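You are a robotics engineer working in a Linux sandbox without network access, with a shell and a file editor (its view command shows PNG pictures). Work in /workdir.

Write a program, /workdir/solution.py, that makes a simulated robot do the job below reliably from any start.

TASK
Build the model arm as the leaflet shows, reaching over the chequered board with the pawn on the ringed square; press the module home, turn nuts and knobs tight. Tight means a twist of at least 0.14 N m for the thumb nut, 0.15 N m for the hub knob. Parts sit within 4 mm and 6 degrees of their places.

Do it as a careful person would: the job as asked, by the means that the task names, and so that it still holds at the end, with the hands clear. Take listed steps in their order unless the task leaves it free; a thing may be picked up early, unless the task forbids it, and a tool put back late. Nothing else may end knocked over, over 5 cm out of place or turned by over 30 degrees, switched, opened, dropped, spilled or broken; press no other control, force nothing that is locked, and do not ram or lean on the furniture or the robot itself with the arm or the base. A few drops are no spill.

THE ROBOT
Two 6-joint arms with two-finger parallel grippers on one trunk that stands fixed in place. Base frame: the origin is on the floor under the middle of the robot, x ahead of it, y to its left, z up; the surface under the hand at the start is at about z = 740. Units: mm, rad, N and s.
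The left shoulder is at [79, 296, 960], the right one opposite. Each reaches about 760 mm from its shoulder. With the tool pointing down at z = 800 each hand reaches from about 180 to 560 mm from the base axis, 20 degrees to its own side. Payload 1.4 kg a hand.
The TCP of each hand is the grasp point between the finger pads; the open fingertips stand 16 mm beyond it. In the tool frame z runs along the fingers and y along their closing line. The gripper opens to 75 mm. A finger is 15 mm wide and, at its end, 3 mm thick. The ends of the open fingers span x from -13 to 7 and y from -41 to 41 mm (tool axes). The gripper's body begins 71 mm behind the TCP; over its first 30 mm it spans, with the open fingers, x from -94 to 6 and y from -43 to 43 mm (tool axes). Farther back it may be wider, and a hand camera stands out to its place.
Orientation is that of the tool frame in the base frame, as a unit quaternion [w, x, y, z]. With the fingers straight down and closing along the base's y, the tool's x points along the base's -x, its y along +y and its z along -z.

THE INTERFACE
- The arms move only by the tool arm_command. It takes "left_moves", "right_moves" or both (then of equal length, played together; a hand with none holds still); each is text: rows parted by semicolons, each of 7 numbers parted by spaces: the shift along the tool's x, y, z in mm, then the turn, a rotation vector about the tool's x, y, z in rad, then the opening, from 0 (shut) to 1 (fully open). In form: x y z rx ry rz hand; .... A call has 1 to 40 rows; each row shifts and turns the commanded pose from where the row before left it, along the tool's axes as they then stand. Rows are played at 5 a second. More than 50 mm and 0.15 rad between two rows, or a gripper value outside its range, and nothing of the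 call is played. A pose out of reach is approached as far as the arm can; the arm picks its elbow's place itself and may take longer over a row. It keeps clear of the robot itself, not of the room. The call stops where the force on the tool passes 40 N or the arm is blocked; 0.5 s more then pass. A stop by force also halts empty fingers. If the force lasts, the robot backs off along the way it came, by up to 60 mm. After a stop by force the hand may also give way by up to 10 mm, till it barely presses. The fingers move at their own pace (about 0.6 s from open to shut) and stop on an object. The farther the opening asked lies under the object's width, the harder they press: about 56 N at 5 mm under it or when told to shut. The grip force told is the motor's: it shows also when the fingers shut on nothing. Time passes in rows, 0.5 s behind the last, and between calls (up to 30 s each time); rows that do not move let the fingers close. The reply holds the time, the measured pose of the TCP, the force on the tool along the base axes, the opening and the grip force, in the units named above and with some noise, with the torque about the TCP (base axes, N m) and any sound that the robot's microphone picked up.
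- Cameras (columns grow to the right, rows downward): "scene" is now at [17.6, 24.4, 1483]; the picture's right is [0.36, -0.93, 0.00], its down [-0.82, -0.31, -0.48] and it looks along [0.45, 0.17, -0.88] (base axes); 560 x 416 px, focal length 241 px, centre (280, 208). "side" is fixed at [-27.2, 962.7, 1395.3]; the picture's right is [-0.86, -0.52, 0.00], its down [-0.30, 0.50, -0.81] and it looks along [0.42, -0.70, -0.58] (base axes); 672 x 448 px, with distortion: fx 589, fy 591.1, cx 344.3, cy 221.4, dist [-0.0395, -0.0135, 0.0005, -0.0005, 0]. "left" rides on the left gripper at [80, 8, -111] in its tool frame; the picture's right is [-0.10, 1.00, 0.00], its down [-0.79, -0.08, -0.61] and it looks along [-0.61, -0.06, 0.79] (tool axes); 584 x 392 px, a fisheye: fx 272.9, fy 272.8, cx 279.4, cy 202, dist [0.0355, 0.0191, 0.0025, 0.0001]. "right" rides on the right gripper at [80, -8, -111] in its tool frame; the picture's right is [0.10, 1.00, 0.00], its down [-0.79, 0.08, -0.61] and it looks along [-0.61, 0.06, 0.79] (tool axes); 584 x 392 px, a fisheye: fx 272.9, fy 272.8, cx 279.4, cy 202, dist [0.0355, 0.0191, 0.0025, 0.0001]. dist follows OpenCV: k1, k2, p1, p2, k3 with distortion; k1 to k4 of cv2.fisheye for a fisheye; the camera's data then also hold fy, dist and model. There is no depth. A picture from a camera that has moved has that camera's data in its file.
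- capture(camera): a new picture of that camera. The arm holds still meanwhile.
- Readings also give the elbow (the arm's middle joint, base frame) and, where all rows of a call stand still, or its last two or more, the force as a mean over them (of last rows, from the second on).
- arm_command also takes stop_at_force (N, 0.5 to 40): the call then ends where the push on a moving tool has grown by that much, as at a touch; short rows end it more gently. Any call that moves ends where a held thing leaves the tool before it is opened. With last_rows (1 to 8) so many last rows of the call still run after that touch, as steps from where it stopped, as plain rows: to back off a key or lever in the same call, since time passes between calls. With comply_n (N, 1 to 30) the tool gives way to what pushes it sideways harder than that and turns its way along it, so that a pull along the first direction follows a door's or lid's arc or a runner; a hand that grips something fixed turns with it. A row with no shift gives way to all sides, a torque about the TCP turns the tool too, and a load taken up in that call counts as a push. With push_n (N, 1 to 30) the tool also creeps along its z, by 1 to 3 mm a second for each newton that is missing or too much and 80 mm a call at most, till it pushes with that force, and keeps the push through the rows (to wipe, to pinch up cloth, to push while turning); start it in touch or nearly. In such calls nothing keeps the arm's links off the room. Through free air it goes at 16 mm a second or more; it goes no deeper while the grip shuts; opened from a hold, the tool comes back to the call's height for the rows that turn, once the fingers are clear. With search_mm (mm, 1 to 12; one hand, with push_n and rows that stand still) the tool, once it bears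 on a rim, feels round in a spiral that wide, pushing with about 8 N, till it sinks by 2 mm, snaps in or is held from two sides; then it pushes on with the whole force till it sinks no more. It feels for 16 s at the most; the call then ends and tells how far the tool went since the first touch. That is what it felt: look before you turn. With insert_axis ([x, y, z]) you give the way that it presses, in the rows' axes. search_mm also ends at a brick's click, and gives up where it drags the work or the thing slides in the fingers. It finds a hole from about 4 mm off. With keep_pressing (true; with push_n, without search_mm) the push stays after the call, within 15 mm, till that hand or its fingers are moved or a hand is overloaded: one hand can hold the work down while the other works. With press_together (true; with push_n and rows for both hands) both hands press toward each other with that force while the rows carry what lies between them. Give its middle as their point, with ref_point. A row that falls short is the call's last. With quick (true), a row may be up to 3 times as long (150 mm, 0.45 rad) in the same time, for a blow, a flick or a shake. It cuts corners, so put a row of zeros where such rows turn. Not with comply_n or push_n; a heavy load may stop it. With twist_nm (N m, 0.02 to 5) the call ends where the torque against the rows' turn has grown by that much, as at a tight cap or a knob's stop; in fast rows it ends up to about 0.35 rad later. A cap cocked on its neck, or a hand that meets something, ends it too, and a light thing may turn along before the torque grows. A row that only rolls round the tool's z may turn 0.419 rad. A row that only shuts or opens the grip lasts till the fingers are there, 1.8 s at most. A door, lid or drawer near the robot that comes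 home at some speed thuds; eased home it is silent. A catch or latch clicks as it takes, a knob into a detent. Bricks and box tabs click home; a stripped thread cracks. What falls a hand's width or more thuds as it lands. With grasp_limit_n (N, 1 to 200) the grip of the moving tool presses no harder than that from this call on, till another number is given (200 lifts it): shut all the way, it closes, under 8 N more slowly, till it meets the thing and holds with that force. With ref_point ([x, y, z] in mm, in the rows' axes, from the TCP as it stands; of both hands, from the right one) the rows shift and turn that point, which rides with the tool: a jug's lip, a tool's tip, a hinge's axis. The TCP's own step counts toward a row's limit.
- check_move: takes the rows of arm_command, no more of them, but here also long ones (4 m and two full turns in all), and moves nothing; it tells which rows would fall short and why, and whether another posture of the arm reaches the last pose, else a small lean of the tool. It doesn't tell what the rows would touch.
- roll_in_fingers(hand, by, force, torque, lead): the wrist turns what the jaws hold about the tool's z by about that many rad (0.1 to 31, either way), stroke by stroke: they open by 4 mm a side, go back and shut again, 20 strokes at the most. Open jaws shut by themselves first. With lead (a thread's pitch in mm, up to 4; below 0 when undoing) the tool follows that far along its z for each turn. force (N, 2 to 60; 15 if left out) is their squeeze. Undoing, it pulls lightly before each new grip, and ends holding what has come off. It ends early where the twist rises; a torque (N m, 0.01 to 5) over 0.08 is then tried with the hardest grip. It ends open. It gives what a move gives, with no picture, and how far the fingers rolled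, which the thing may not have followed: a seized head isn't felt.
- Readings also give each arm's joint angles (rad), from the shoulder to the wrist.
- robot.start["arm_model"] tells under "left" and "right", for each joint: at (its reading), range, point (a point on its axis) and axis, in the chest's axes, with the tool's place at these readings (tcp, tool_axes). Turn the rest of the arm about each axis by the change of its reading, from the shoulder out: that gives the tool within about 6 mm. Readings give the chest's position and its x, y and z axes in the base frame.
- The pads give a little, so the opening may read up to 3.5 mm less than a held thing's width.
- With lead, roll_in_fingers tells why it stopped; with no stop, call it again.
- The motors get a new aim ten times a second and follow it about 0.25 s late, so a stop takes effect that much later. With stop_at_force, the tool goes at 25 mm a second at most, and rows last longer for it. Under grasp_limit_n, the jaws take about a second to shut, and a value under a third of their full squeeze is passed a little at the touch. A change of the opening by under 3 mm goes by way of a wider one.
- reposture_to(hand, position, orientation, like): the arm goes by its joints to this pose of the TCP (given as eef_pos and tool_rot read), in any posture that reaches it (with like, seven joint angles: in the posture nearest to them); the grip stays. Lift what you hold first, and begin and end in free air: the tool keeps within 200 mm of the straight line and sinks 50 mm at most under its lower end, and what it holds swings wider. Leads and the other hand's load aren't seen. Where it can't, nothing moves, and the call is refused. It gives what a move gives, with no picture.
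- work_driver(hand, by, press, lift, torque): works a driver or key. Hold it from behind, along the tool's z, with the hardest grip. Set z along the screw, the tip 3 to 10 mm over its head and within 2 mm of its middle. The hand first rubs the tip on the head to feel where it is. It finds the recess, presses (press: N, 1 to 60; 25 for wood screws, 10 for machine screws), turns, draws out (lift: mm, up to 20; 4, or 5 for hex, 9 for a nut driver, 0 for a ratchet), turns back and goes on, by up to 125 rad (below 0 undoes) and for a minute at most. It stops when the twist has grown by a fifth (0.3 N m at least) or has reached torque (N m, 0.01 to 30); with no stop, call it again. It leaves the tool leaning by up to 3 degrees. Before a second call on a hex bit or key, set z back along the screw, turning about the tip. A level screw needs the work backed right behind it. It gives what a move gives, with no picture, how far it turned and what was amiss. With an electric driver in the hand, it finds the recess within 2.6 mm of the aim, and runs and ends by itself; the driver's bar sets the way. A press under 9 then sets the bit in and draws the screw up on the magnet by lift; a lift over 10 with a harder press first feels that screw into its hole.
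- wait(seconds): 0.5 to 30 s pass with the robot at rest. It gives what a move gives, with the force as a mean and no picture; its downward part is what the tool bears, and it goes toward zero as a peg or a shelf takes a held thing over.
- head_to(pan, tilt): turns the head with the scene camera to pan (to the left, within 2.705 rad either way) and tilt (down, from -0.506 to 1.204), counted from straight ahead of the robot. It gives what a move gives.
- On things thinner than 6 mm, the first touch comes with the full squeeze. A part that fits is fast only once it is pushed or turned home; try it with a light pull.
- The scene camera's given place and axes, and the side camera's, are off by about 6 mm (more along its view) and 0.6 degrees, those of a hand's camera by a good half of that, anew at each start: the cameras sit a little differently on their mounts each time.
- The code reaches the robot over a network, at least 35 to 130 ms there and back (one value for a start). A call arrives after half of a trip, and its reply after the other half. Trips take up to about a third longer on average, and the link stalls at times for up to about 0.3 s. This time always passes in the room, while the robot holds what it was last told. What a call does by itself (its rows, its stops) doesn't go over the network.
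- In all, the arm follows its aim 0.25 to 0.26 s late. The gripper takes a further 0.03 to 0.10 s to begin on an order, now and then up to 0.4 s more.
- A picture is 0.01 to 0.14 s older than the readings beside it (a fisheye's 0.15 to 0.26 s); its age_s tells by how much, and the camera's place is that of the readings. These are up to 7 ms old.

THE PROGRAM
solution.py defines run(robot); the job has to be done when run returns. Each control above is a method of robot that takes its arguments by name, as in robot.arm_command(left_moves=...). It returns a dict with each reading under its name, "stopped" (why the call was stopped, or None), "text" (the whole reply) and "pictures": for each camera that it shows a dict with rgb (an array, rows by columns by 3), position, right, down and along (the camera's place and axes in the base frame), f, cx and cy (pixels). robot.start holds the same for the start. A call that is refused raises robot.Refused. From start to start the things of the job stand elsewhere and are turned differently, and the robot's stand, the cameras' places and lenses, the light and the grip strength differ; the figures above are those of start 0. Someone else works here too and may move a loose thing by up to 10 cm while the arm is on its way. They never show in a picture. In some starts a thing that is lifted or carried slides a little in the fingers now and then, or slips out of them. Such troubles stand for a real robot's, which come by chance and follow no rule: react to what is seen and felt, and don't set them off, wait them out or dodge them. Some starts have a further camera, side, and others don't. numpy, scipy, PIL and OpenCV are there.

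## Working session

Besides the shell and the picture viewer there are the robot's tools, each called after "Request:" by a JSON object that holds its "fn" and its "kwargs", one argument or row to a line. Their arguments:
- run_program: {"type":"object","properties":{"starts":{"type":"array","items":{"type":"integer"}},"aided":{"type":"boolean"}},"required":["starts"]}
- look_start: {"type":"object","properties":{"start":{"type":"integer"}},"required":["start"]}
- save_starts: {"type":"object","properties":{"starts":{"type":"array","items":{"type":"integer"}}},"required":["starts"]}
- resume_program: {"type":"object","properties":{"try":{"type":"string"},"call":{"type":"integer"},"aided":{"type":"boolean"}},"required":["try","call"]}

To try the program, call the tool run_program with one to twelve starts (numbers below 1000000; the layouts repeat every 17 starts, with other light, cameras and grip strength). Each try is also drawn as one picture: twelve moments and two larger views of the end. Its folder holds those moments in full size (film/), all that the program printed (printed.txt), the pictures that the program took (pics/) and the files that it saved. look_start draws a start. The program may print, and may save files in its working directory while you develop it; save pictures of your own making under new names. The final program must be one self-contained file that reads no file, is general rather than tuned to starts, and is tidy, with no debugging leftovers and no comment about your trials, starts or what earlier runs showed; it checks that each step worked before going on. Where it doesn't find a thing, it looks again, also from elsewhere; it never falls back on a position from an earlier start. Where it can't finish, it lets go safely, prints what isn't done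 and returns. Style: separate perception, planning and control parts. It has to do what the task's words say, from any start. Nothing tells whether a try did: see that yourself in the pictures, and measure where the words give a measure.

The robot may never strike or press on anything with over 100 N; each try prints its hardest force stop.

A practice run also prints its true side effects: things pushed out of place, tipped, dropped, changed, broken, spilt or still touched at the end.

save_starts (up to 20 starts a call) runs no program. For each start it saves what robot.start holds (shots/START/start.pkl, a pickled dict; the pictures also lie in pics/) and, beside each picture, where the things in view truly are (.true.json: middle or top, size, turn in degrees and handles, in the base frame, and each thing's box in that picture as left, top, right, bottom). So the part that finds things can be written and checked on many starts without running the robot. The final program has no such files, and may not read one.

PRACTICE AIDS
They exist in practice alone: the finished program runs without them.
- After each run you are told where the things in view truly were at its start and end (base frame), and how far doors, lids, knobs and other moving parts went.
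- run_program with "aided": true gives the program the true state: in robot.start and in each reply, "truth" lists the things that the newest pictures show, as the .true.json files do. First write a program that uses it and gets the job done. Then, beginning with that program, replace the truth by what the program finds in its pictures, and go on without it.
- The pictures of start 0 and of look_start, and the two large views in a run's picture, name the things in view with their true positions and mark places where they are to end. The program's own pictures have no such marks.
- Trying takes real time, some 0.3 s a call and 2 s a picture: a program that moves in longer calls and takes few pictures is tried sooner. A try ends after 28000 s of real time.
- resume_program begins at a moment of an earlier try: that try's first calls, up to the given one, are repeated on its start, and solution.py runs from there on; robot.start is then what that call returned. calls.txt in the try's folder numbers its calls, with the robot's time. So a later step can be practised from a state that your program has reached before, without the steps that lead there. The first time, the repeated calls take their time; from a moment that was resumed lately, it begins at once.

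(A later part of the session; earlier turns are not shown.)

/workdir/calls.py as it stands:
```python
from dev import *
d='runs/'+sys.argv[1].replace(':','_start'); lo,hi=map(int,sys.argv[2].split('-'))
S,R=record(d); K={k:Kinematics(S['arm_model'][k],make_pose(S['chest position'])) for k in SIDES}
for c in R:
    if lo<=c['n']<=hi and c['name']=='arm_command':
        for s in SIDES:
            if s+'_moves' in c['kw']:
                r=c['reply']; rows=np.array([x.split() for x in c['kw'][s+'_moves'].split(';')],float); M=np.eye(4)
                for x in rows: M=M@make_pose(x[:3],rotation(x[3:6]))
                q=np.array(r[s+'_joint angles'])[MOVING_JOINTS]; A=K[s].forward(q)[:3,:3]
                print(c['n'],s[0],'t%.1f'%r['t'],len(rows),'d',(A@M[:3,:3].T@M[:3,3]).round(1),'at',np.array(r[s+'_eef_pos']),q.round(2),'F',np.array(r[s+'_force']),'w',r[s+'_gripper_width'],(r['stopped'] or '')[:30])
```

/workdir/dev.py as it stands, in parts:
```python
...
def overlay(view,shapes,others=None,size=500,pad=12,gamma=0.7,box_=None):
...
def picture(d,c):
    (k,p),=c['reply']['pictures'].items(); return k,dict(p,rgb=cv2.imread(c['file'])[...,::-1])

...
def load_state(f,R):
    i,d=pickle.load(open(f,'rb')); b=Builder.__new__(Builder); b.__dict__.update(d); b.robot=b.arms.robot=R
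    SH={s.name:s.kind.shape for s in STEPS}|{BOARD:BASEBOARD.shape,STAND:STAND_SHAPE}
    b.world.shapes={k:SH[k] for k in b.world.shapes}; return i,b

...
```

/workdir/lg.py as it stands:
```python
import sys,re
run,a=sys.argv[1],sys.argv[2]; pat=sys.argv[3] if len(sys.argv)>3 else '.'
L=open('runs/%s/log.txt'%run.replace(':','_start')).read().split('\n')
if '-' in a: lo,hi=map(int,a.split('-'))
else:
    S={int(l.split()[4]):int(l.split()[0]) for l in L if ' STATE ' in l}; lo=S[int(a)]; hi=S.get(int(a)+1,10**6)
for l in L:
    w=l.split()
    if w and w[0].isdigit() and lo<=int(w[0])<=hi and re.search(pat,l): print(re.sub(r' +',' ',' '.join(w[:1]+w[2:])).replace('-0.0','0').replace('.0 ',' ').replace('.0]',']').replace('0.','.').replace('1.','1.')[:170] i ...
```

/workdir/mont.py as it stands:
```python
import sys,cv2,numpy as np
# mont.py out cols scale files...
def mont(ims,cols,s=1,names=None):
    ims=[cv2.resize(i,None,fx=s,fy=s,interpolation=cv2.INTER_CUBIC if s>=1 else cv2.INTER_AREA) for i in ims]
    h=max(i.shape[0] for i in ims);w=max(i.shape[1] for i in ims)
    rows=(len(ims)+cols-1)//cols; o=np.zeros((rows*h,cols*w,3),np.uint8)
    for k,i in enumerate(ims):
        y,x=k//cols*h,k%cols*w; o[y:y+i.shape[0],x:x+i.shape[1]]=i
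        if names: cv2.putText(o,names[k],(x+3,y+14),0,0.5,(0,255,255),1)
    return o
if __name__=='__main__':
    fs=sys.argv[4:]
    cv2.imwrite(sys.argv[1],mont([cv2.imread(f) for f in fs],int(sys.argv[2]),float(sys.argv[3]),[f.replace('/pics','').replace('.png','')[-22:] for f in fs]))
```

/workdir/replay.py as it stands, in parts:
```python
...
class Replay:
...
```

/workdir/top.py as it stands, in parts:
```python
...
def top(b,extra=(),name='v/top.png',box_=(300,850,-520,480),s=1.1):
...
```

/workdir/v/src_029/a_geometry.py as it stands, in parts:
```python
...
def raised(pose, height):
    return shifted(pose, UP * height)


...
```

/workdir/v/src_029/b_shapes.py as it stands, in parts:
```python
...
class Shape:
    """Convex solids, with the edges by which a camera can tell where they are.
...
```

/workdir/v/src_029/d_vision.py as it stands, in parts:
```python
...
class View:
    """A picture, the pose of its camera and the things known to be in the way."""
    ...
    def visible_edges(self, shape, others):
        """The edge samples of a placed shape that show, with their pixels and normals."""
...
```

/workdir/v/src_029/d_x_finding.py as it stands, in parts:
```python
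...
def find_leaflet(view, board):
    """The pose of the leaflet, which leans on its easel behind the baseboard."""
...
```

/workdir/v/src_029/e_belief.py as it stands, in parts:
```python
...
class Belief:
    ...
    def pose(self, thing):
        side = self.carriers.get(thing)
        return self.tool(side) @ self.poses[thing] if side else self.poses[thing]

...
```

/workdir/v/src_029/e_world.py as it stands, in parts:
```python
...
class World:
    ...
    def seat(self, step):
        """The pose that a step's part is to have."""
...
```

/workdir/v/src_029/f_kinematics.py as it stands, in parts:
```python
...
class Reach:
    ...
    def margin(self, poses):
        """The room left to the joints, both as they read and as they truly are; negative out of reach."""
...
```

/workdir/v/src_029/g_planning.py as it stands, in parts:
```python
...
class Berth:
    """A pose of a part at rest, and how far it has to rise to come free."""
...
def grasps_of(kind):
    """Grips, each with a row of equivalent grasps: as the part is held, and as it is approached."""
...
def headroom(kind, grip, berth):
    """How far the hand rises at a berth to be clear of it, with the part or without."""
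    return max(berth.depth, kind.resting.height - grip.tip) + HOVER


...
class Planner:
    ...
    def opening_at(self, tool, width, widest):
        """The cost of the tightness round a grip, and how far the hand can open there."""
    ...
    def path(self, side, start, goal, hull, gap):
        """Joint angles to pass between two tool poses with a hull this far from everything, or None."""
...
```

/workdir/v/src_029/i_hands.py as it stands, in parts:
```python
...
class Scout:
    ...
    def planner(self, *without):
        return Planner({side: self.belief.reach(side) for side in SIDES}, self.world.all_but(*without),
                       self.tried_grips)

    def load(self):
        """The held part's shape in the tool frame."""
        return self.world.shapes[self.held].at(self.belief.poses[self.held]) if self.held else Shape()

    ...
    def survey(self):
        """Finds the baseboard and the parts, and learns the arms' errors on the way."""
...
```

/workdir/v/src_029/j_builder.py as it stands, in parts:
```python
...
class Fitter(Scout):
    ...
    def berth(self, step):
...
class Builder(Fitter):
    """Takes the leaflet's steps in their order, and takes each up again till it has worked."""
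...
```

```bash
cd /workdir && cat > t82.py <<'EOF'
from dev import *
f=sys.argv[1]
i,b=load_state('/workdir/runs/%s.pkl'%f,None); st=STEPS[i]; print(st.name)
pl=b.planner(st.name); src=b.berth(st); tg=Berth(b.world.seat(st),st.entry+st.hurdle)
grips,held,app=grasps_of(st.kind)
for side in SIDES:
  r=pl.reaches[side]
  for g,h in zip(grips,held):
    out=[]
    for be in (src,tg):
        T=be.pose@h; rise=headroom(st.kind,g,be); m=np.minimum(r.margin(T),r.margin(np.array([raised(t,rise) for t in T]))); k=m.argmax()
        out.append((round(float(r.margin(T[k])),2),round(float(r.margin(raised(T[k],rise))),2),pl.opening_at(T[k],g.width,75)[1]))
    if max(min(o[:2]) for o in out)>-0.1: print(side,g.across,round(np.arcsin(-h[0][2,0])/DEG),out)
EOF
python t82.py 029_start116/state_949; python lg.py 029:133 66-103 '==|SETBACK|shut|descend|push |push\?|TEXT|found' | cut -c1-200; python calls.py 029:133 68-72
```

```text
model gripper
left x -33 [(-1.0, -1.0, 48.0), (0.4, 0.17, 48.0)]
left x -24 [(-1.0, -1.0, 48.0), (0.36, 0.09, 48.0)]
left x -12 [(-1.0, -1.0, 48.0), (0.29, -0.05, 48.0)]
left y 16 [(-1.0, -1.0, 42.0), (0.36, 0.07, 42.0)]
left y 24 [(-1.0, -1.0, 42.0), (0.47, 0.3, 42.0)]
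left y 32 [(-1.0, -1.0, 42.0), (0.56, 0.42, 42.0)]
left x 32 [(-1.0, -1.0, None), (0.38, 0.01, 48.0)]
left y 37 [(-1.0, -1.0, 42.0), (0.62, 0.49, 42.0)]
left x 37 [(-1.0, -1.0, None), (0.4, 0.07, 48.0)]
left y 41 [(-1.0, -1.0, 42.0), (0.66, 0.53, 42.0)]
left x 41 [(-1.0, -1.0, None), (0.42, 0.11, 48.0)]
left y 44 [(-1.0, -1.0, 42.0), (0.69, 0.57, 42.0)]
left x 44 [(-1.0, -1.0, None), (0.43, 0.14, 48.0)]
left y 46 [(-1.0, -1.0, 42.0), (0.71, 0.59, 42.0)]
left x 46 [(-1.0, -1.0, None), (0.44, 0.16, 48.0)]
left y 48 [(-1.0, -1.0, 42.0), (0.73, 0.61, 42.0)]
left x 48 [(-1.0, -1.0, None), (0.44, 0.17, 48.0)]
left y 50 [(-1.0, -1.0, 42.0), (0.75, 0.63, 42.0)]
left x 50 [(-1.0, -1.0, None), (0.45, 0.19, 48.0)]
left y 52 [(-1.0, -1.0, 42.0), (0.76, 0.65, 42.0)]
left x 52 [(-1.0, -1.0, None), (0.45, 0.2, 48.0)]
left y 54 [(-1.0, -1.0, 42.0), (0.78, 0.67, 42.0)]
left x 54 [(-1.0, -1.0, None), (0.46, 0.21, 48.0)]
left y 55 [(-1.0, -1.0, 42.0), (0.79, 0.69, 42.0)]
left x 55 [(-1.0, -1.0, None), (0.46, 0.22, 48.0)]
right x 41 [(0.27, 0.17, 48.0), (-1.0, -1.0, 48.0)]
right x 44 [(0.33, 0.25, 48.0), (-1.0, -1.0, 48.0)]
right x 46 [(0.36, 0.29, 48.0), (-1.0, -1.0, 48.0)]
right x 48 [(0.39, 0.33, 48.0), (-1.0, -1.0, 48.0)]
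right x 50 [(0.42, 0.36, 48.0), (-1.0, -1.0, 48.0)]
right x 52 [(0.44, 0.39, 48.0), (-1.0, -1.0, 48.0)]
right x 54 [(0.46, 0.41, 48.0), (-1.0, -1.0, 48.0)]
right x 55 [(0.48, 0.43, 48.0), (-1.0, -1.0, 48.0)]
70 push? inf [720.6 60.1] 82.56
70 push left [735.7 115 754.4] [-42.1 5.5 1.6] [.7 -.1 -.7] [-.1 -1 -0]
71 TEXT stopped in row 31 (left hand): the force on the tool passed its limit at 40 N (the readings are from after the stop); the commanded pose is now the measured one
71 SETBACK push rod stopped in row 31 (left hand): the force on the tool passed its limit at 40 N (the readings are from after the stop); the commanded pose is now the me
74 push? inf [720.6 60.1] 82.56
74 push left [735.7 115 754.4] [-42.1 5.5 1.6] [.7 -.1 -.7] [-.1 -1 -0]
76 see push rod .50/.51 n94 s2 [4 1 .9 -0 -.1 .6]
78 descend [7 -4.2 37.8 -1.1 -3.1 -.2] 3.67
79 descend [5.7 -1.8 32 -.4 -2.5 -.1] 3.92
80 descend [5.2 -1.4 29.9 -.3 -2.5 -.1] 3.87
81 descend [3.1 -.3 25.5 .2 -1.7 .2] 2.12
81 SETBACK push rod the fingers have landed on something
84 push? inf [723.5 61.1] 83.1
84 push left [738.2 116 754.4] [-42.1 5.1 1.6] [.7 -.1 -.7] [-.1 -1 -0]
86 see push rod .38/.63 n85 s12 [1.9 -.5 1.5 -.2 .1 .2] [13.8 1 -.7 0 .1 .7]
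86 UPSET push rod
86 SETBACK push rod the part has moved
89 push? inf [737.4 61.9] 83.79
89 push left [733.9 142.2 755.6] [-9.1 -76.3 -.4] [.7 0 -.7] [-.1 -1 -.2]
91 see push rod .73/.74 n72 s2 [.8 .6 .5 0 0 0]
93 descend [-1.3 1.1 6.1 .2 .1 -0] -1.35
94 descend [-1.4 1.4 4.8 .2 .1 -0] 1.32
95 descend [2.5 .3 6.2 -0 -.7 -.1] .09
96 descend [5.5 -1.4 6.7 -.4 -1.5 .1] .31
96 SETBACK push rod the fingers have landed on something
99 push? inf [737.8 62.3] 83.76
99 push left [734.3 142.6 755.6] [-9.2 -76.3 -.4] [.7 0 -.7] [-.1 -1 -.2]
101 see push rod .43/.62 n72 s4 [-.6 .1 -.8 -.1 .1 .1] [11.1 8.4 .1 -0 0 .6]
101 UPSET push rod
101 SETBACK push rod the part has moved
68 l t118.6 2 d [ 1.5 -1.3  4.4] at [326.8 -22.1 763.6] [ 0.74  0.58  2.17 -0.2   1.06 -0.69] F [-0.8  0.3  1.3] w 23.6 
69 l t119.6 1 d [0. 0. 0.] at [326.8 -22.  763.6] [ 0.74  0.58  2.17 -0.2   1.06 -0.69] F [-0.1  0.9  0.1] w 36.9 
70 l t120.8 3 d [ 0.6 -0.5 20.7] at [326.4 -22.3 780.4] [ 0.74  0.53  2.15 -0.12  1.06 -0.69] F [-0.3 -0.1 -0.5] w 36.9 
71 l t153.7 32 d [411.3 133.1   1.2] at [738.6 110.6 811.6] [0.22 1.32 0.71 0.28 1.64 1.63] F [-5.8  1.6  0.6] w 0.0 stopped in row 31 (left hand):
72 l t154.7 2 d [0. 0. 0.] at [738.3 109.5 811.5] [0.23 1.32 0.71 0.28 1.64 1.63] F [-0.6 -0.1  0.1] w 0.0 
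```

```bash
cd /workdir && python lg.py 029:133 895-915 'straighten|shut|descend|skew|truth' | cut -c1-200 | head -20; grep -h "straighten upper" runs/029_start{116,133}/log.txt | cut -c1-130 | uniq -f5 -c | head -20; grep -h "== upper arm" runs/029_start{116,133}/log.txt | cut -c1-130
```

```text
895 truth elbow servo err [1 .2 -.1 -.8] in board [30 50 117] yaw 3 tilt 0 board [537, 181] -90
900 shut 24.3 25
901 truth elbow servo err [1 .2 -.1 -.8] in board [30 50 117] yaw 3 tilt 0 board [537, 181] -90
903 straighten upper arm 1.67 ('left', Grip(x=120, y=0, across='x', width=48.5, tip=10, cost=1.4, swing=0, roll=.0))
906 descend [.6 1 9.6 .3 .1 .1] -.49
907 descend [-.2 .7 2.4 -0 -.1 0] -2.17
908 descend [-.6 .4 1 .1 0 -.1] -.28
909 shut 52.1 48.5
912 straighten upper arm 1.66 ('left', Grip(x=120, y=0, across='x', width=48.5, tip=10, cost=1.4, swing=0, roll=.0))
915 descend [-1 .5 9.5 -0 .3 -.1] -.22
      1 642 t1200  straighten upper arm 5.1 ('left', Grip(x=120, y=0, across='x', width=48.5, tip=10, cost=1.4, swing=0.0, roll=0.0))
      1 597 t1193  straighten upper arm 4.33 ('left', Grip(x=120, y=0, across='x', width=48.5, tip=10, cost=1.4, swing=0.0, roll=0.0))
      1 903 t1748  straighten upper arm 1.67 ('left', Grip(x=120, y=0, across='x', width=48.5, tip=10, cost=1.4, swing=0.0, roll=0.0))
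      1 912 t1758  straighten upper arm 1.66 ('left', Grip(x=120, y=0, across='x', width=48.5, tip=10, cost=1.4, swing=0.0, roll=0.0))
      1 921 t1768  straighten upper arm 1.62 ('left', Grip(x=120, y=0, across='x', width=48.5, tip=10, cost=1.4, swing=0.0, roll=0.0))
      1 930 t1777  straighten upper arm 1.61 ('left', Grip(x=120, y=0, across='x', width=48.5, tip=10, cost=1.4, swing=0.0, roll=0.0))
      1 940 t1788  straighten upper arm 1.6 ('left', Grip(x=120, y=0, across='x', width=48.5, tip=10, cost=1.4, swing=0.0, roll=0.0))
      1 949 t1798  straighten upper arm 1.59 ('left', Grip(x=120, y=0, across='x', width=48.5, tip=10, cost=1.4, swing=0.0, roll=0.0))
      3 958 t1808  straighten upper arm 1.58 ('left', Grip(x=120, y=0, across='x', width=48.5, tip=10, cost=1.4, swing=0.0, roll=0.0))
      2 998 t1851  straighten upper arm 1.57 ('left', Grip(x=120, y=0, across='x', width=48.5, tip=10, cost=1.4, swing=0.0, roll=0.0))
      7 1015 t1870  straighten upper arm 1.56 ('left', Grip(x=120, y=0, across='x', width=48.5, tip=10, cost=1.4, swing=0.0, roll=0.0))
      6 1079 t1936  straighten upper arm 1.55 ('left', Grip(x=120, y=0, across='x', width=48.5, tip=10, cost=1.4, swing=0.0, roll=0.0))
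520 t967 == upper arm  [('left', (1.4), (-58, 0, 'any', 8, 15, 1.2, 0.0, 0.0), -12)]
477 t951 == upper arm  [('left', (1.4), (-58, 0, 'any', 8, 15, 1.2, 0.0, 0.0), -12)]
```

```bash
cd /workdir && cat src/d_x_finding.py; cat top.py; python top.py runs/029_start133/state_36.pkl; cp v/top.png v/top1.png; python top.py runs/029_start116/state_36.pkl; python -c "
import cv2,glob,numpy as np
a=cv2.imread('v/top1.png');b=cv2.imread('v/top.png');s=cv2.imread(sorted(glob.glob('runs/029_start133/pics/*scene.png'))[-1])
h=520;r=lambda i:cv2.resize(i,(i.shape[1]*h//i.shape[0],h));cv2.imwrite('v/top.png',np.hstack([r(a),r(b),r(s)]));print(sorted(glob.glob('runs/029_start133/pics/*scene.png')))"
```

```text
# =============================================================================
# Perception: finding the parts on the table
# =============================================================================

CELL = 2.5
MAP_CORNER, MAP_SIZE = np.array([130.0, -800.0]), (320, 640)


def round_kernel(radius):
    size = 2 * int(radius / CELL) + 1
    return cv2.getStructuringElement(cv2.MORPH_ELLIPSE, (size, size))


def footprint(shape, corner=MAP_CORNER, size=MAP_SIZE):
    """A mask of the cells under a placed shape; rows run along x and columns along y."""
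    mask = np.zeros(size, np.uint8)
    for corners in shape.solids:
        cells = np.rint((corners[:, :2] - corner)[:, ::-1] / CELL * 16).astype(np.int32)
        cv2.fillConvexPoly(mask, cv2.convexHull(cells), 1, shift=4)
    return mask


def sight(view, points):
    """How good (0 to about 1) a view's line of sight to points on the table is."""
    offset = view.eye - points
    return (offset[..., 2] / norm(offset)) ** 2 * (300 / np.maximum(norm(offset), 200)) ** 2


class TableMap:
    """The table from above, merged from the three best views of each cell."""

    def __init__(self, views, known=Shape()):
        self.views, self.known = views, known
        cells = np.moveaxis(np.indices(MAP_SIZE), 0, -1)
        self.points = np.dstack([MAP_CORNER + CELL * cells, np.full(MAP_SIZE, TABLE_Z + 7)])
        layers = np.zeros((3, *MAP_SIZE, 5), np.float32)
        for view in views:
            layer = self._layer(view, known)
            for kept in layers:
                better = layer[..., 4] > kept[..., 4]
                kept[better], layer[better] = layer[better], kept[better]
        merged = np.median(np.where(layers[..., 4:] > 0.3 * layers[0, ..., 4:], layers, layers[0]), 0)
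        self.hsv = cv2.cvtColor(merged[..., :3].copy(), cv2.COLOR_RGB2HSV)
        self.detail = merged[..., 3] * (layers[0, ..., 4] > 0.12)
        self.seen = layers[0, ..., 4] > 0

    def _layer(self, view, known):
        """Colour relative to the table's, amount of detail, and sight."""
        pixels = view.project(self.points).astype(np.float32)
        free = cv2.remap(view.free_pixels(known), pixels, None, cv2.INTER_NEAREST)
        quality = sight(view, self.points) * view.contains(pixels) * free
        colour = view.colours(pixels)
        near = colour[quality >= 0.12 * quality.max()][::7]
        greyish = near[(near.min(1) > 0.6 * near.max(1)) & (near.max(1) > 60)]
        grey = np.median(greyish if len(greyish) else near, 0) + 1
        detail = cv2.remap(view.detail, pixels, None, cv2.INTER_LINEAR) * (quality > 0)
        detail = cv2.erode(cv2.dilate(detail, round_kernel(7.5)), round_kernel(10))
        return np.dstack([colour / grey, detail / 255, quality]).astype(np.float32)

    @cached_property
    def table(self):
        """A mask of the table's top."""
        grey = ((self.hsv[..., 1] < 0.2) & (self.hsv[..., 2] > 0.5) & self.seen).astype(np.uint8)
        grey = cv2.morphologyEx(grey | footprint(self.known), cv2.MORPH_OPEN, round_kernel(10))
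        grey = cv2.morphologyEx(grey, cv2.MORPH_CLOSE, round_kernel(20))
        outlines, _ = cv2.findContours(grey, cv2.RETR_EXTERNAL, cv2.CHAIN_APPROX_SIMPLE)
        cv2.drawContours(grey, outlines, -1, 1, cv2.FILLED)
        wide = cv2.morphologyEx(grey, cv2.MORPH_OPEN, np.ones((91, 91)),
                                borderType=cv2.BORDER_CONSTANT, borderValue=0)
        outlines, _ = cv2.findContours(wide, cv2.RETR_EXTERNAL, cv2.CHAIN_APPROX_SIMPLE)
        if not outlines:
            return grey
        return cv2.fillConvexPoly(0 * grey, cv2.convexHull(max(outlines, key=cv2.contourArea)), 1)

    def likeness(self, colours):
        hue, saturation, brightness = np.moveaxis(self.hsv, -1, 0)
        best = np.zeros(MAP_SIZE, np.float32)
        for hues, saturations, brightnesses in colours:
            beyond = [(np.abs(wrap(hue - np.mean(hues), 360)) - np.ptp(hues) / 2) / 12,
                      np.abs(saturation - saturation.clip(*saturations)) / 0.2,
                      np.abs(brightness - brightness.clip(*brightnesses)) / 0.3]
            best = np.maximum(best, 1 - np.max(beyond, 0), dtype=np.float32)
        return best

    def likely_places(self, kind, evidence, count):
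        """Scores and poses at which the kind's footprint best covers a map of evidence."""
        shape = kind.resting
        half = int(shape.radius / CELL) + 7
        best, best_yaw = np.full(MAP_SIZE, -1.0), np.zeros(MAP_SIZE)
        centred = level_pose(*-shape.middle[:2])
        for yaw in np.linspace(0, np.pi, 1 if kind.turns > 2 else min(half, 30), endpoint=False):
            inside = footprint(shape.at(level_pose(yaw=yaw) @ centred), -CELL * half, (2 * half + 1,) * 2)
            ring = cv2.dilate(inside, round_kernel(15)) - cv2.dilate(inside, round_kernel(CELL))
            score = cv2.filter2D(evidence, -1, inside / inside.sum() - 0.8 * ring / ring.sum())
            best_yaw[score > best] = yaw
            best = np.maximum(best, score)
        peaks = np.argwhere((best >= cv2.dilate(best, round_kernel(15))) & (best > 0.12))
        peaks = sorted(map(tuple, peaks), key=lambda cell: -best[cell])[:count]
        return [(best[cell], level_pose(*self.points[cell][:2], TABLE_Z, best_yaw[cell]) @ centred)
                for cell in peaks]

    def clutter(self, known):
        """Blocks over whatever stands on the table and is none of the known things."""
        unknown = ((self.detail > 0.6) & (cv2.erode(self.table, round_kernel(20)) > 0)
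                   & (cv2.dilate(footprint(known), round_kernel(15)) == 0)
                   & ((self.hsv[..., 1] > 0.25) | (self.hsv[..., 2] > 0.9))).astype(np.uint8)
        unknown = cv2.morphologyEx(unknown, cv2.MORPH_CLOSE, round_kernel(10))
        unknown = cv2.morphologyEx(unknown, cv2.MORPH_OPEN, round_kernel(15))
        blocks = []
        for outline in cv2.findContours(unknown, cv2.RETR_EXTERNAL, cv2.CHAIN_APPROX_SIMPLE)[0]:
            centre, radius = cv2.minEnclosingCircle(outline)
            width = 2 * CELL * radius
            blocks.append(cone(*MAP_CORNER + CELL * np.flip(centre), TABLE_Z, TABLE_Z + 60, width, width))
        return joined(blocks)


def best_views(views, point, others, count):
    usable = [view for view in views if view.contains(view.project(point), 12)
              and not view.hand.hides(point[None], view.eye, 3)[0]
              and not others.hides(point[None], view.eye, 0)[0]]
    return sorted(usable, key=lambda view: -sight(view, point))[:count]


def examine(views, kind, frame, others, shift, yaw_step):
    """The kind's best fit near a place, tried at turns of a step apart, over the best views."""
    shape = kind.resting
    middle = transform(frame, shape.middle)
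    views = best_views(views, middle, others, 3)
    starts = []
    for view, yaw in itertools.product(views[:1], np.arange(0, 359.0 / kind.turns, yaw_step) * DEG):
        start = turned(frame, UP * yaw, middle)
        lever = step_carrier(start[:3, 3] - middle)
        doubt = lever @ spread([shift, shift, 1], [0.1, 0.1, 3 if yaw_step > 90 else yaw_step / 3]) @ lever.T
        starts += search(view, shape, start, doubt, others, 1)
    doubt = spread([1.5, 1.5, 1], [0.2, 0.2, min(3, 90 / shape.radius)])
    best = Fit(frame, doubt, 0.0, 0, 0.0)
    for _, start in sorted(starts, key=lambda entry: -entry[0])[:3]:
        first = refine(views[0], shape, start, doubt, others)
        if first.support > max(best.support - 0.1, 0.3):
            fits = [first] + [locate(view, shape, first.pose, doubt, others, 1) for view in views[1:]]
            samples = [fit.samples + 1 for fit in fits]
            support = np.average([fit.support for fit in fits], weights=samples)
            if support > best.support:
                best = Fit(kind.settled(first.pose @ kind.lie), doubt, support, max(samples), 0.0)
    return best


def find_parts(table_map, table, wanted, thorough, fallen):
    """Kind and pose of as many of the wanted parts as stand on the table or, if `fallen`, lie there."""
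    views, others = table_map.views, table_map.known
    free = (cv2.dilate(footprint(others), round_kernel(CELL)) == 0) * cv2.erode(table, round_kernel(15))
    candidates = []
    for kind in dict.fromkeys(wanted):
        likeness = table_map.likeness(kind.colours)
        evidence = np.maximum(likeness, 0.6 * thorough) * table_map.detail * free
        shift = (5 if thorough else 3) + kind.shape.height / 15
        yaw_step = 30 if thorough or kind.shape.radius < 44 else 180
        for lie in lies_of(kind) if fallen else [kind]:
            for _, place in table_map.likely_places(lie, evidence, wanted.count(kind) + 3 + 4 * thorough):
                fit = examine(views, lie, place, others, shift, yaw_step)
                if fit.support > 0.52:
                    cells = footprint(kind.shape.at(fit.pose))
                    size = 0.25 * np.log(fit.samples) if fallen else 0.05 * np.log(kind.shape.radius)
                    log('   candidate', lies_of(kind).index(lie), fit.support, fit.samples, fit.pose[:3, 3]) if fallen else 0  #DEV
                    candidates.append((fit.support + 0.3 * cv2.mean(likeness, cells)[0] + size, kind, fit.pose, cells))
    wanted, found, taken = list(wanted), [], np.zeros(MAP_SIZE, np.uint8)
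    for _, kind, pose, cells in sorted(candidates, key=lambda entry: -entry[0]):
        if kind in wanted and (cells & taken).sum() < 0.2 * cells.sum():
            wanted.remove(kind)
            found.append((kind, pose))
            taken |= cells
    return found


def find_baseboard(view):
    table_map = TableMap([view])
    wood = cv2.morphologyEx(table_map.likeness(BASEBOARD.colours), cv2.MORPH_CLOSE, round_kernel(15))
    places = table_map.likely_places(BASEBOARD, wood * table_map.table, 5)
    fit = max((examine([view], BASEBOARD, place, Shape(), 10, 180) for _, place in places),
              key=lambda fit: fit.support, default=None)
    return fit.pose if fit and fit.support > 0.5 else None


def find_leaflet(view, board):
    """The pose of the leaflet, which leans on its easel behind the baseboard."""
    guesses = [level_pose(board[0, 3] + behind, board[1, 3], TABLE_Z, yaw * DEG)
               for behind in (150, 220, 290) for yaw in (-12, 0, 12)]
    doubt = spread([30, 40, 1], [0.3, 1.5, 5])
    fit = max((locate(view, LEAFLET_SHAPE, guess, doubt) for guess in guesses),
              key=lambda fit: fit.support)
    return fit.pose if fit.support > 0.5 else None
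from dev import *
def top(b,extra=(),name='v/top.png',box_=(300,850,-520,480),s=1.1):
    x0,x1,y0,y1=box_; im=np.full((int((x1-x0)*s),int((y1-y0)*s),3),255,np.uint8)
    P=lambda p:np.rint(np.c_[(y1-p[:,1])*s,(x1-p[:,0])*s]).astype(np.int32)
    for c in sorted(b.world.all_but().solids,key=lambda c:c[:,2].max()):
        g=int(np.clip(230-2*(c[:,2].max()-740),0,255)); cv2.fillConvexPoly(im,cv2.convexHull(P(c)),(g,g,g))
    for sh,col in extra:
        for c in sh.solids: cv2.polylines(im,[cv2.convexHull(P(c))],True,col,1)
    for x in range(x0//100*100,x1,100): cv2.putText(im,str(x),(0,int((x1-x)*s)),0,.4,(255,0,0))
    for y in range(y0//100*100,y1,100): cv2.putText(im,str(y),(int((y1-y)*s),im.shape[0]-3),0,.4,(255,0,0))
    cv2.imwrite(name,im)
if __name__=='__main__':
    _,b=load_state(sys.argv[1],None); top(b)
    for n in (5,22,39,56):
        _,b=load_state('runs/023_start%d/state_36.pkl'%n,None); print([(b.belief.errors[s][:6]/DEG).round(1) for s in SIDES])
[array([ 0. ,  0.1, -0.3, -3.4, -0.1,  1. ]), array([-0.2,  0.3, -0.2, -0.5, -1.4, -0.9])]
[array([ 0. , -0. , -0.4, -3.4, -0.2,  1. ]), array([-0.2,  0.2, -0.1, -0.7, -1.5, -1. ])]
[array([ 0. ,  0.2, -0.4, -3.4, -0.2,  0.9]), array([-0.2,  0.3, -0.2, -0.4, -1.4, -0.9])]
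[array([ 0. ,  0.1, -0.4, -3.5, -0.1,  0.9]), array([-0.2,  0.3, -0.2, -0.4, -1.4, -0.9])]
[array([ 0. ,  0.1, -0.3, -3.4, -0.1,  1. ]), array([-0.2,  0.3, -0.2, -0.5, -1.4, -0.9])]
[array([ 0. , -0. , -0.4, -3.4, -0.2,  1. ]), array([-0.2,  0.2, -0.1, -0.7, -1.5, -1. ])]
[array([ 0. ,  0.2, -0.4, -3.4, -0.2,  0.9]), array([-0.2,  0.3, -0.2, -0.4, -1.4, -0.9])]
[array([ 0. ,  0.1, -0.4, -3.5, -0.1,  0.9]), array([-0.2,  0.3, -0.2, -0.4, -1.4, -0.9])]
['runs/029_start133/pics/000_scene.png', 'runs/029_start133/pics/004_scene.png', 'runs/029_start133/pics/006_scene.png']
```

View /workdir/v/top.png

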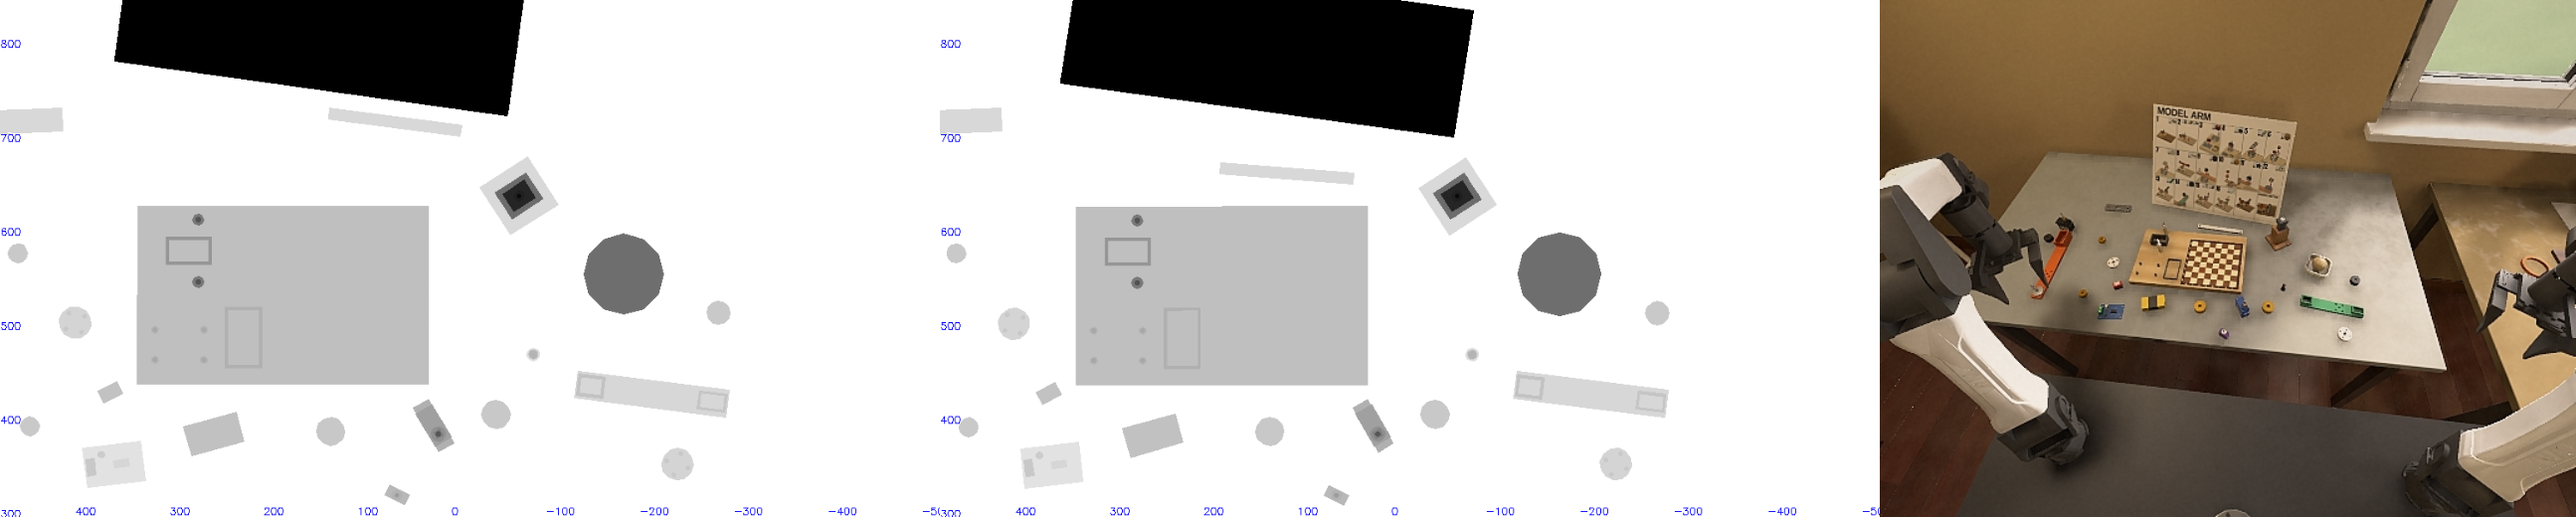

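```bash
cd /workdir && cat > t83.py <<'EOF'
from dev import *
import collections
D=collections.defaultdict(list)
for f in sorted(glob.glob('runs/02[1-9]_start*/state_36.pkl')):
    n=int(f.split('start')[1].split('/')[0])
    try: d=pickle.load(open(f,'rb'))[1]
    except Exception as e: continue
    s=d['world'].scenery.solids
    if not len(s) or s[0][:,2].max()<900: D[n%17].append('%d:none'%n); continue
    c=s[0]; lo=c[c[:,2]<760].mean(0); hi=c[c[:,2]>900].mean(0); D[n%17].append('%s:%d %d,%d,%d'%(f[6:8],n,lo[0],lo[1],hi[0]-lo[0]))
for k in sorted(D): print(k,*D[k],sep=' | ')
EOF
python t83.py; cat src/d_vision.py
```

```text
0 | 21:0 674,158,151 | 29:102 681,156,136
1 | 27:35 668,113,153 | 29:103 674,112,135
2 | 21:2 734,94,134 | 23:19 736,95,131 | 29:104 737,96,136
3 | 23:20 650,91,152 | 27:37 656,94,155
4 | 21:4 642,130,151 | 23:21 647,130,135 | 29:106 644,128,140
5 | 21:5 782,-1,138 | 23:22 785,-2,133 | 23:39 779,-1,150 | 23:5 784,-1,134 | 23:56 773,-6,147 | 27:73 781,-1,145 | 27:90 778,0,150 | 28:73 781,-1,145 | 29:107 779,-1,148 | 29:124 807,-8,139
6 | 23:23 648,142,135 | 27:40 641,143,151
7 | 23:24 665,51,135 | 27:41 658,51,151
8 | 23:25 716,-34,147 | 27:42 717,-34,147
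9 | 21:9 721,-23,134 | 23:26 718,-24,139 | 27:43 720,-22,135
10 | 21:10 670,-22,153 | 23:27 676,-21,138 | 29:112 669,-21,154
11 | 21:28 732,50,133 | 27:45 733,51,131 | 28:45 733,50,131 | 29:113 725,52,153
12 | 21:12 735,126,147 | 27:46 734,127,148 | 28:46 734,127,148 | 29:114 738,127,143
13 | 21:13 666,112,153 | 29:115 673,111,136
14 | 21:14 729,141,147 | 27:31 728,142,146 | 28:31 728,142,147 | 29:116 734,142,131 | 29:133 757,149,139
15 | 21:15 720,11,130
16 | 21:16 645,109,147 | 27:50 646,108,146
# =============================================================================
# Perception: fitting shapes to pictures
# =============================================================================

EDGE_SIGMA = 0.6
EDGE_DIRECTIONS = 12
LENS_CIRCLE = 312


class View:
    """A picture, the pose of its camera and the things known to be in the way."""

    def __init__(self, picture, pose=None):
        self.image = picture["rgb"].astype(np.float32)
        self.focal = np.array([picture["f"], picture.get("fy", picture["f"])])
        self.centre = np.array([picture["cx"], picture["cy"]])
        self.fisheye = picture.get("model") == "fisheye"
        self.distortion = np.asarray(picture.get("dist", np.zeros(4)), float)
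        axes = orthonormal(np.transpose([picture[key] for key in ("right", "down", "along")]))
        self.pose = make_pose(picture["position"], axes) if pose is None else pose
        self.hand = Shape()

    @property
    def eye(self):
        return self.pose[:3, 3]

    def project(self, points):
        local = (points - self.eye) @ self.pose[:3, :3]
        if self.fisheye:
            across = norm(local[..., :2]) + 1e-9
            angle = np.arctan2(across, local[..., 2])
            scale = angle * np.polyval(np.r_[self.distortion[::-1], 1], angle ** 2) / across
        else:
            scale = 1 / np.maximum(local[..., 2], 1e-3)
        return self.centre + self.focal * local[..., :2] * scale[..., None]

    def pixel_rates(self, points):
        """Pixels per mm of each point's motion along the three axes, as N x 3 x 2."""
        return (self.project(points[:, None] + 0.01 * np.eye(3))
                - self.project(points)[:, None]) / 0.01

    def contains(self, pixels, border=4):
        size = np.array(self.image.shape[1::-1])
        inside = ((pixels > border) & (pixels < size - 1 - border)).all(-1)
        return inside & (norm(pixels - self.centre) < LENS_CIRCLE - border) if self.fisheye else inside

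    def colours(self, pixels, interpolation=cv2.INTER_LINEAR):
        return cv2.remap(self.image, pixels.astype(np.float32), None, interpolation,
                         borderMode=cv2.BORDER_REPLICATE)

    def free_pixels(self, shape):
        """A mask of the picture that is 0 where the hand or a placed shape shows."""
        mask = np.ones(self.image.shape[:2], np.uint8)
        for corners in self.hand.solids + shape.solids:
            points = np.linspace(corners[:, None], corners[None], 5).reshape(-1, 3)
            points = points[(points - self.eye) @ self.pose[:3, 2] > 0]
            if len(points):
                cv2.fillConvexPoly(mask, cv2.convexHull(self.project(points).astype(np.int32)), 0)
        return cv2.erode(mask, np.ones((5, 5)))

    @cached_property
    def grain(self):
        """The typical size of the colour slope where there is no edge."""
        smooth = cv2.GaussianBlur(self.image, (0, 0), 0.8)
        return 0.25 + 1.5 * np.percentile(norm(smooth[20:300, 62:-58] - smooth[20:300, 60:-60]) / 2, 35)

    @cached_property
    def detail(self):
        """How clearly (0 to 255) each pixel lies at something sharper than a shadow."""
        fine = norm(cv2.GaussianBlur(self.image, (0, 0), 1) - cv2.GaussianBlur(self.image, (0, 0), 2))
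        noise = 0.15 + np.percentile(fine[20:300, 60:-60], 35)
        return (255 * (cv2.dilate(fine, np.ones((2, 2))) / (2.5 * noise) - 1).clip(0, 1)).astype(np.uint8)

    @cached_property
    def edge_maps(self):
        """For each direction of an edge's normal, how clearly (0 to 255) each pixel shows one."""
        smooth = cv2.GaussianBlur(self.image, (0, 0), 0.8)
        dx, dy = (cv2.Sobel(smooth, cv2.CV_32F, a, 1 - a, scale=1 / 8) for a in (1, 0))
        xx, xy, yy = (cv2.transform(a * b, np.ones((1, 3))) for a, b in ((dx, dx), (dx, dy), (dy, dy)))
        around = cv2.dilate(xx + yy, np.ones((3, 3)))
        floor = np.float32((2.5 * self.grain) ** 2) + 0.3 * (xx + yy) + 0.7 * around
        maps = []
        for angle in np.arange(EDGE_DIRECTIONS, dtype=np.float32) * (2 * np.pi / EDGE_DIRECTIONS):
            aligned = (xx - yy) * np.cos(angle) + 2 * xy * np.sin(angle)
            maps.append(cv2.convertScaleAbs(np.maximum(2 * aligned - xx - yy, 0) / floor, alpha=255))
        return np.array(maps)

    def visible_edges(self, shape, others):
        """The edge samples of a placed shape that show, with their pixels and normals."""
        edges = shape.edges_from(self.eye)
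        edges = edges[self.contains(self.project(edges[:, :3]))]
        for blocker, margin in ((self.hand, 1.2), (shape, -0.05), (others, -0.3)):
            edges = edges[~blocker.hides(edges[:, :3], self.eye, margin)]
        pixels = self.project(edges[:, :3])
        along = unit(self.project(edges[:, :3] + 0.1 * edges[:, 3:6]) - pixels)
        return edges, pixels, along[:, ::-1] * (1, -1)

    def nearest_edges(self, edges, pixels, normals, reach):
        """How far along its normal each sample finds an edge, and how clear (0 to 1) that is."""
        offsets = np.arange(-reach - 1.5, reach + 1.6, 0.5)
        path = pixels[:, None] + normals[:, None] * offsets[:, None]
        along = (normals[:, ::-1] * (1, -1))[:, None]
        profile = sum(self.colours(path + along * aside, cv2.INTER_CUBIC)
                      for aside in (-1.2, 0, 1.2)) / 3
        slope = (profile[:, 4:] + profile[:, 3:-1] - profile[:, 1:-3] - profile[:, :-4]) / 3
        strength = norm(slope)
        brighter = ((self.project(edges[:, :3] + 0.1 * edges[:, 6:9]) - pixels) * normals).sum(1)
        before, here, after = strength[:, :-2], strength[:, 1:-1], strength[:, 2:]
        offsets = offsets[3:-3]
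        peak = (here >= before) & (here > after) & (here > 2 * self.grain)
        peak &= slope[:, 1:-1].sum(2) * brighter[:, None] >= 0
        best = (peak * np.sqrt(here) * np.exp(-(offsets / reach) ** 2)).argmax(1)
        before, here, after, peak = (a[np.arange(len(best)), best]
                                     for a in (before, here, after, peak))
        fraction = np.clip((after - before) / (2 * here - before - after + 1e-6), -1, 1)
        return offsets[best] + fraction / 4, peak * here ** 2 / (here ** 2 + (4 * self.grain) ** 2)


@dataclass
class Fit:
    pose: np.ndarray
    covariance: np.ndarray
    support: float
    samples: int
    surprise: float
    good: bool = False


def match_edges(view, shape, pose, others, reach):
    """Pairs of model points and picture edges: points, normals, places, clarity, weights."""
    edges, pixels, normals = view.visible_edges(shape.at(pose), others)
    offsets = clarity = np.zeros(0)
    if len(edges):
        offsets, clarity = view.nearest_edges(edges, pixels, normals, reach)
    return (transform(inverse(pose), edges[:, :3]), normals, (pixels * normals).sum(1) + offsets,
            clarity, edges[:, 9])


def refine(view, shape, prior, covariance, others=Shape(), start=None, reaches=(3, 2, 1.5)):
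    """The pose near the prior at which the shape's edges lie on those of the picture."""
    pose = prior if start is None else start
    stiffness = np.linalg.inv(covariance)
    for reach in reaches:
        local, normals, places, clarity, weights = match_edges(view, shape, pose, others, reach)
        rows = np.einsum("nij,nj->ni", step_rates(view, transform(pose, local), pose[:3, 3]), normals)
        for scale in (0.6 * reach, 0.4 * reach, 0.3 * reach):
            error = places - (view.project(transform(pose, local)) * normals).sum(1)
            trust = weights * clarity / (1 + (error / scale) ** 2) ** 1.5 / EDGE_SIGMA ** 2
            normal = stiffness + rows.T @ (rows * trust[:, None])
            pull = stiffness @ step_between(pose, prior) + rows.T @ (trust * error)
            pose = stepped(pose, np.linalg.solve(normal, pull))
    support = (weights * np.sqrt(clarity) * np.exp(-(error / 0.9) ** 2)).sum() / (weights.sum() + 3)
    step = step_between(prior, pose)
    return Fit(pose, np.linalg.inv(normal), support, len(local), step @ stiffness @ step)


def step_rates(view, points, pivot):
    """Pixels per unit of a step about a pivot, for each point, as N x 6 x 2."""
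    rates = view.pixel_rates(points)
    return np.concatenate([rates, np.cross((points - pivot)[..., None], rates, axis=1)], 1)


def search(view, shape, pose, covariance, others, count=2, points=110):
    """Rough poses within the doubt at which the shape lies on edges, with their scores."""
    edges, pixels, normals = view.visible_edges(shape.at(pose), others)
    if len(edges) < 10:
        return []
    weight = np.cumsum(edges[:, 9])
    keep = np.searchsorted(weight, (np.arange(points) + 0.5) / points * weight[-1])
    root = np.linalg.cholesky(covariance)
    motion = np.einsum("ik,nij->kjn", root, step_rates(view, edges[keep, :3], pose[:3, 3]))
    axes, sizes, modes = np.linalg.svd(motion.reshape(6, -1) / np.sqrt(points), full_matrices=False)
    modes = (modes * np.sqrt(points)).astype(np.float32)
    maps = view.edge_maps
    turn = np.arctan2(normals[keep, 1], normals[keep, 0]) / np.pi
    layer = np.rint(turn * len(maps)).astype(np.int32) % len(maps) * maps[0].size
    origin = pixels[keep].T.ravel().astype(np.float32) + 0.5

    def scores_of(trials):
        column, row = np.split((origin + trials.astype(np.float32) @ modes).astype(np.int32), 2, 1)
        return maps.take(layer + row * maps.shape[2] + column, mode="clip").mean(1) / 255

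    random = np.random.default_rng(0)
    matter = sizes > 0.6
    number = int(np.clip(12 * np.prod(np.maximum(1.6 * sizes, 1)), 150, 24000))
    trials = random.normal(size=(number, 6)) * 1.25 * sizes * matter
    for scatter in (1.3, 0.7, 0):
        scores = np.concatenate([scores_of(part) for part in np.array_split(trials, 8)])
        order = np.argsort(0.003 * ((trials / sizes) ** 2).sum(1) - scores)[:200]
        leaders = []
        while len(order) and len(leaders) < 12:
            leaders.append(order[0])
            order = order[norm(trials[order] - trials[order[0]]) > 3]
        offspring = random.normal(size=(len(leaders), min(number // 8, 90), 6)) * scatter * matter
        offspring[:, 0] = 0
        best, trials = trials[leaders], (trials[leaders][:, None] + offspring).reshape(-1, 6)
    return [(score, stepped(pose, root @ axes @ (trial / sizes)))
            for score, trial in zip(scores[leaders], best[:count])]


def locate(view, shape, pose, covariance, others=Shape(), count=2):
    """The best fit of a shape that lies within the doubt about its pose."""
    starts = [pose] + [start for _, start in search(view, shape, pose, covariance, others, count)]
    marks, fits = shape.edges[::5, :3], []
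    for start in starts:
        pixels = view.project(transform(start, marks))
        if all(norm(view.project(transform(fit.pose, marks)) - pixels).mean() > 1.2 for fit in fits):
            fits.append(refine(view, shape, pose, covariance, others, start))
    return max(fits, key=lambda fit: fit.support - 0.002 * fit.surprise)
```

```bash
cd /workdir && cat >> replay.py <<'EOF'
def survey_views(d):
    """The aimed hand views of a survey, the scene views, and the world before the parts are found."""
    import dev
    f='/workdir/v/vw_%s.pkl'%d; R=Replay(d)
    if not os.path.exists(f):
        b=Builder(R); got={}
        class Stop(Exception): pass
        def find(views,steps): got['v']=views; raise Stop
        b.world.find=find; fb=dev.find_baseboard
        def fb2(v): got['b']=fb(v); return got['b']
        dev.find_baseboard=fb2
        try: b.survey()
        except Stop: pass
        dev.find_baseboard=fb
        pickle.dump(([(v.pose,v.hand) for v in got['v']],got['b'],b.belief.pose(BOARD),b.world.scenery),open(f,'wb'))
    P,B0,B,sc=pickle.load(open(f,'rb')); pics=[picture(R.d,c) for c in R.R[:40] if c['name']=='capture']
    views=[View(p) for k,p in pics if k!='scene'][:len(P)]
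    for v,(p,h) in zip(views,P): v.pose,v.hand=p,h
    return views,[View(p) for k,p in pics if k=='scene'],B0,B,sc
EOF
cat > t84.py <<'EOF'
from replay import *
ims=[]
for d in sys.argv[1:]:
    views,sv_,B0,B,sc=survey_views(d)
    L=find_leaflet(sv_[-1],B0); ims.append(overlay(sv_[-1],[LEAFLET_SHAPE.at(L)],size=460))
    vs=sorted(views,key=lambda v:-len(v.visible_edges(sc,Shape())[0]))
    for v in vs[:1]+vs[3:4]+vs[6:7]: ims.append(overlay(v,[sc],size=460,box_=(292,196,292)))
cv2.imwrite('v/show.png',np.vstack([np.hstack(ims[i:i+4]) for i in range(0,len(ims),4)]))
EOF
python t84.py 029_start133 027_start31
```

```text
(no output)
```

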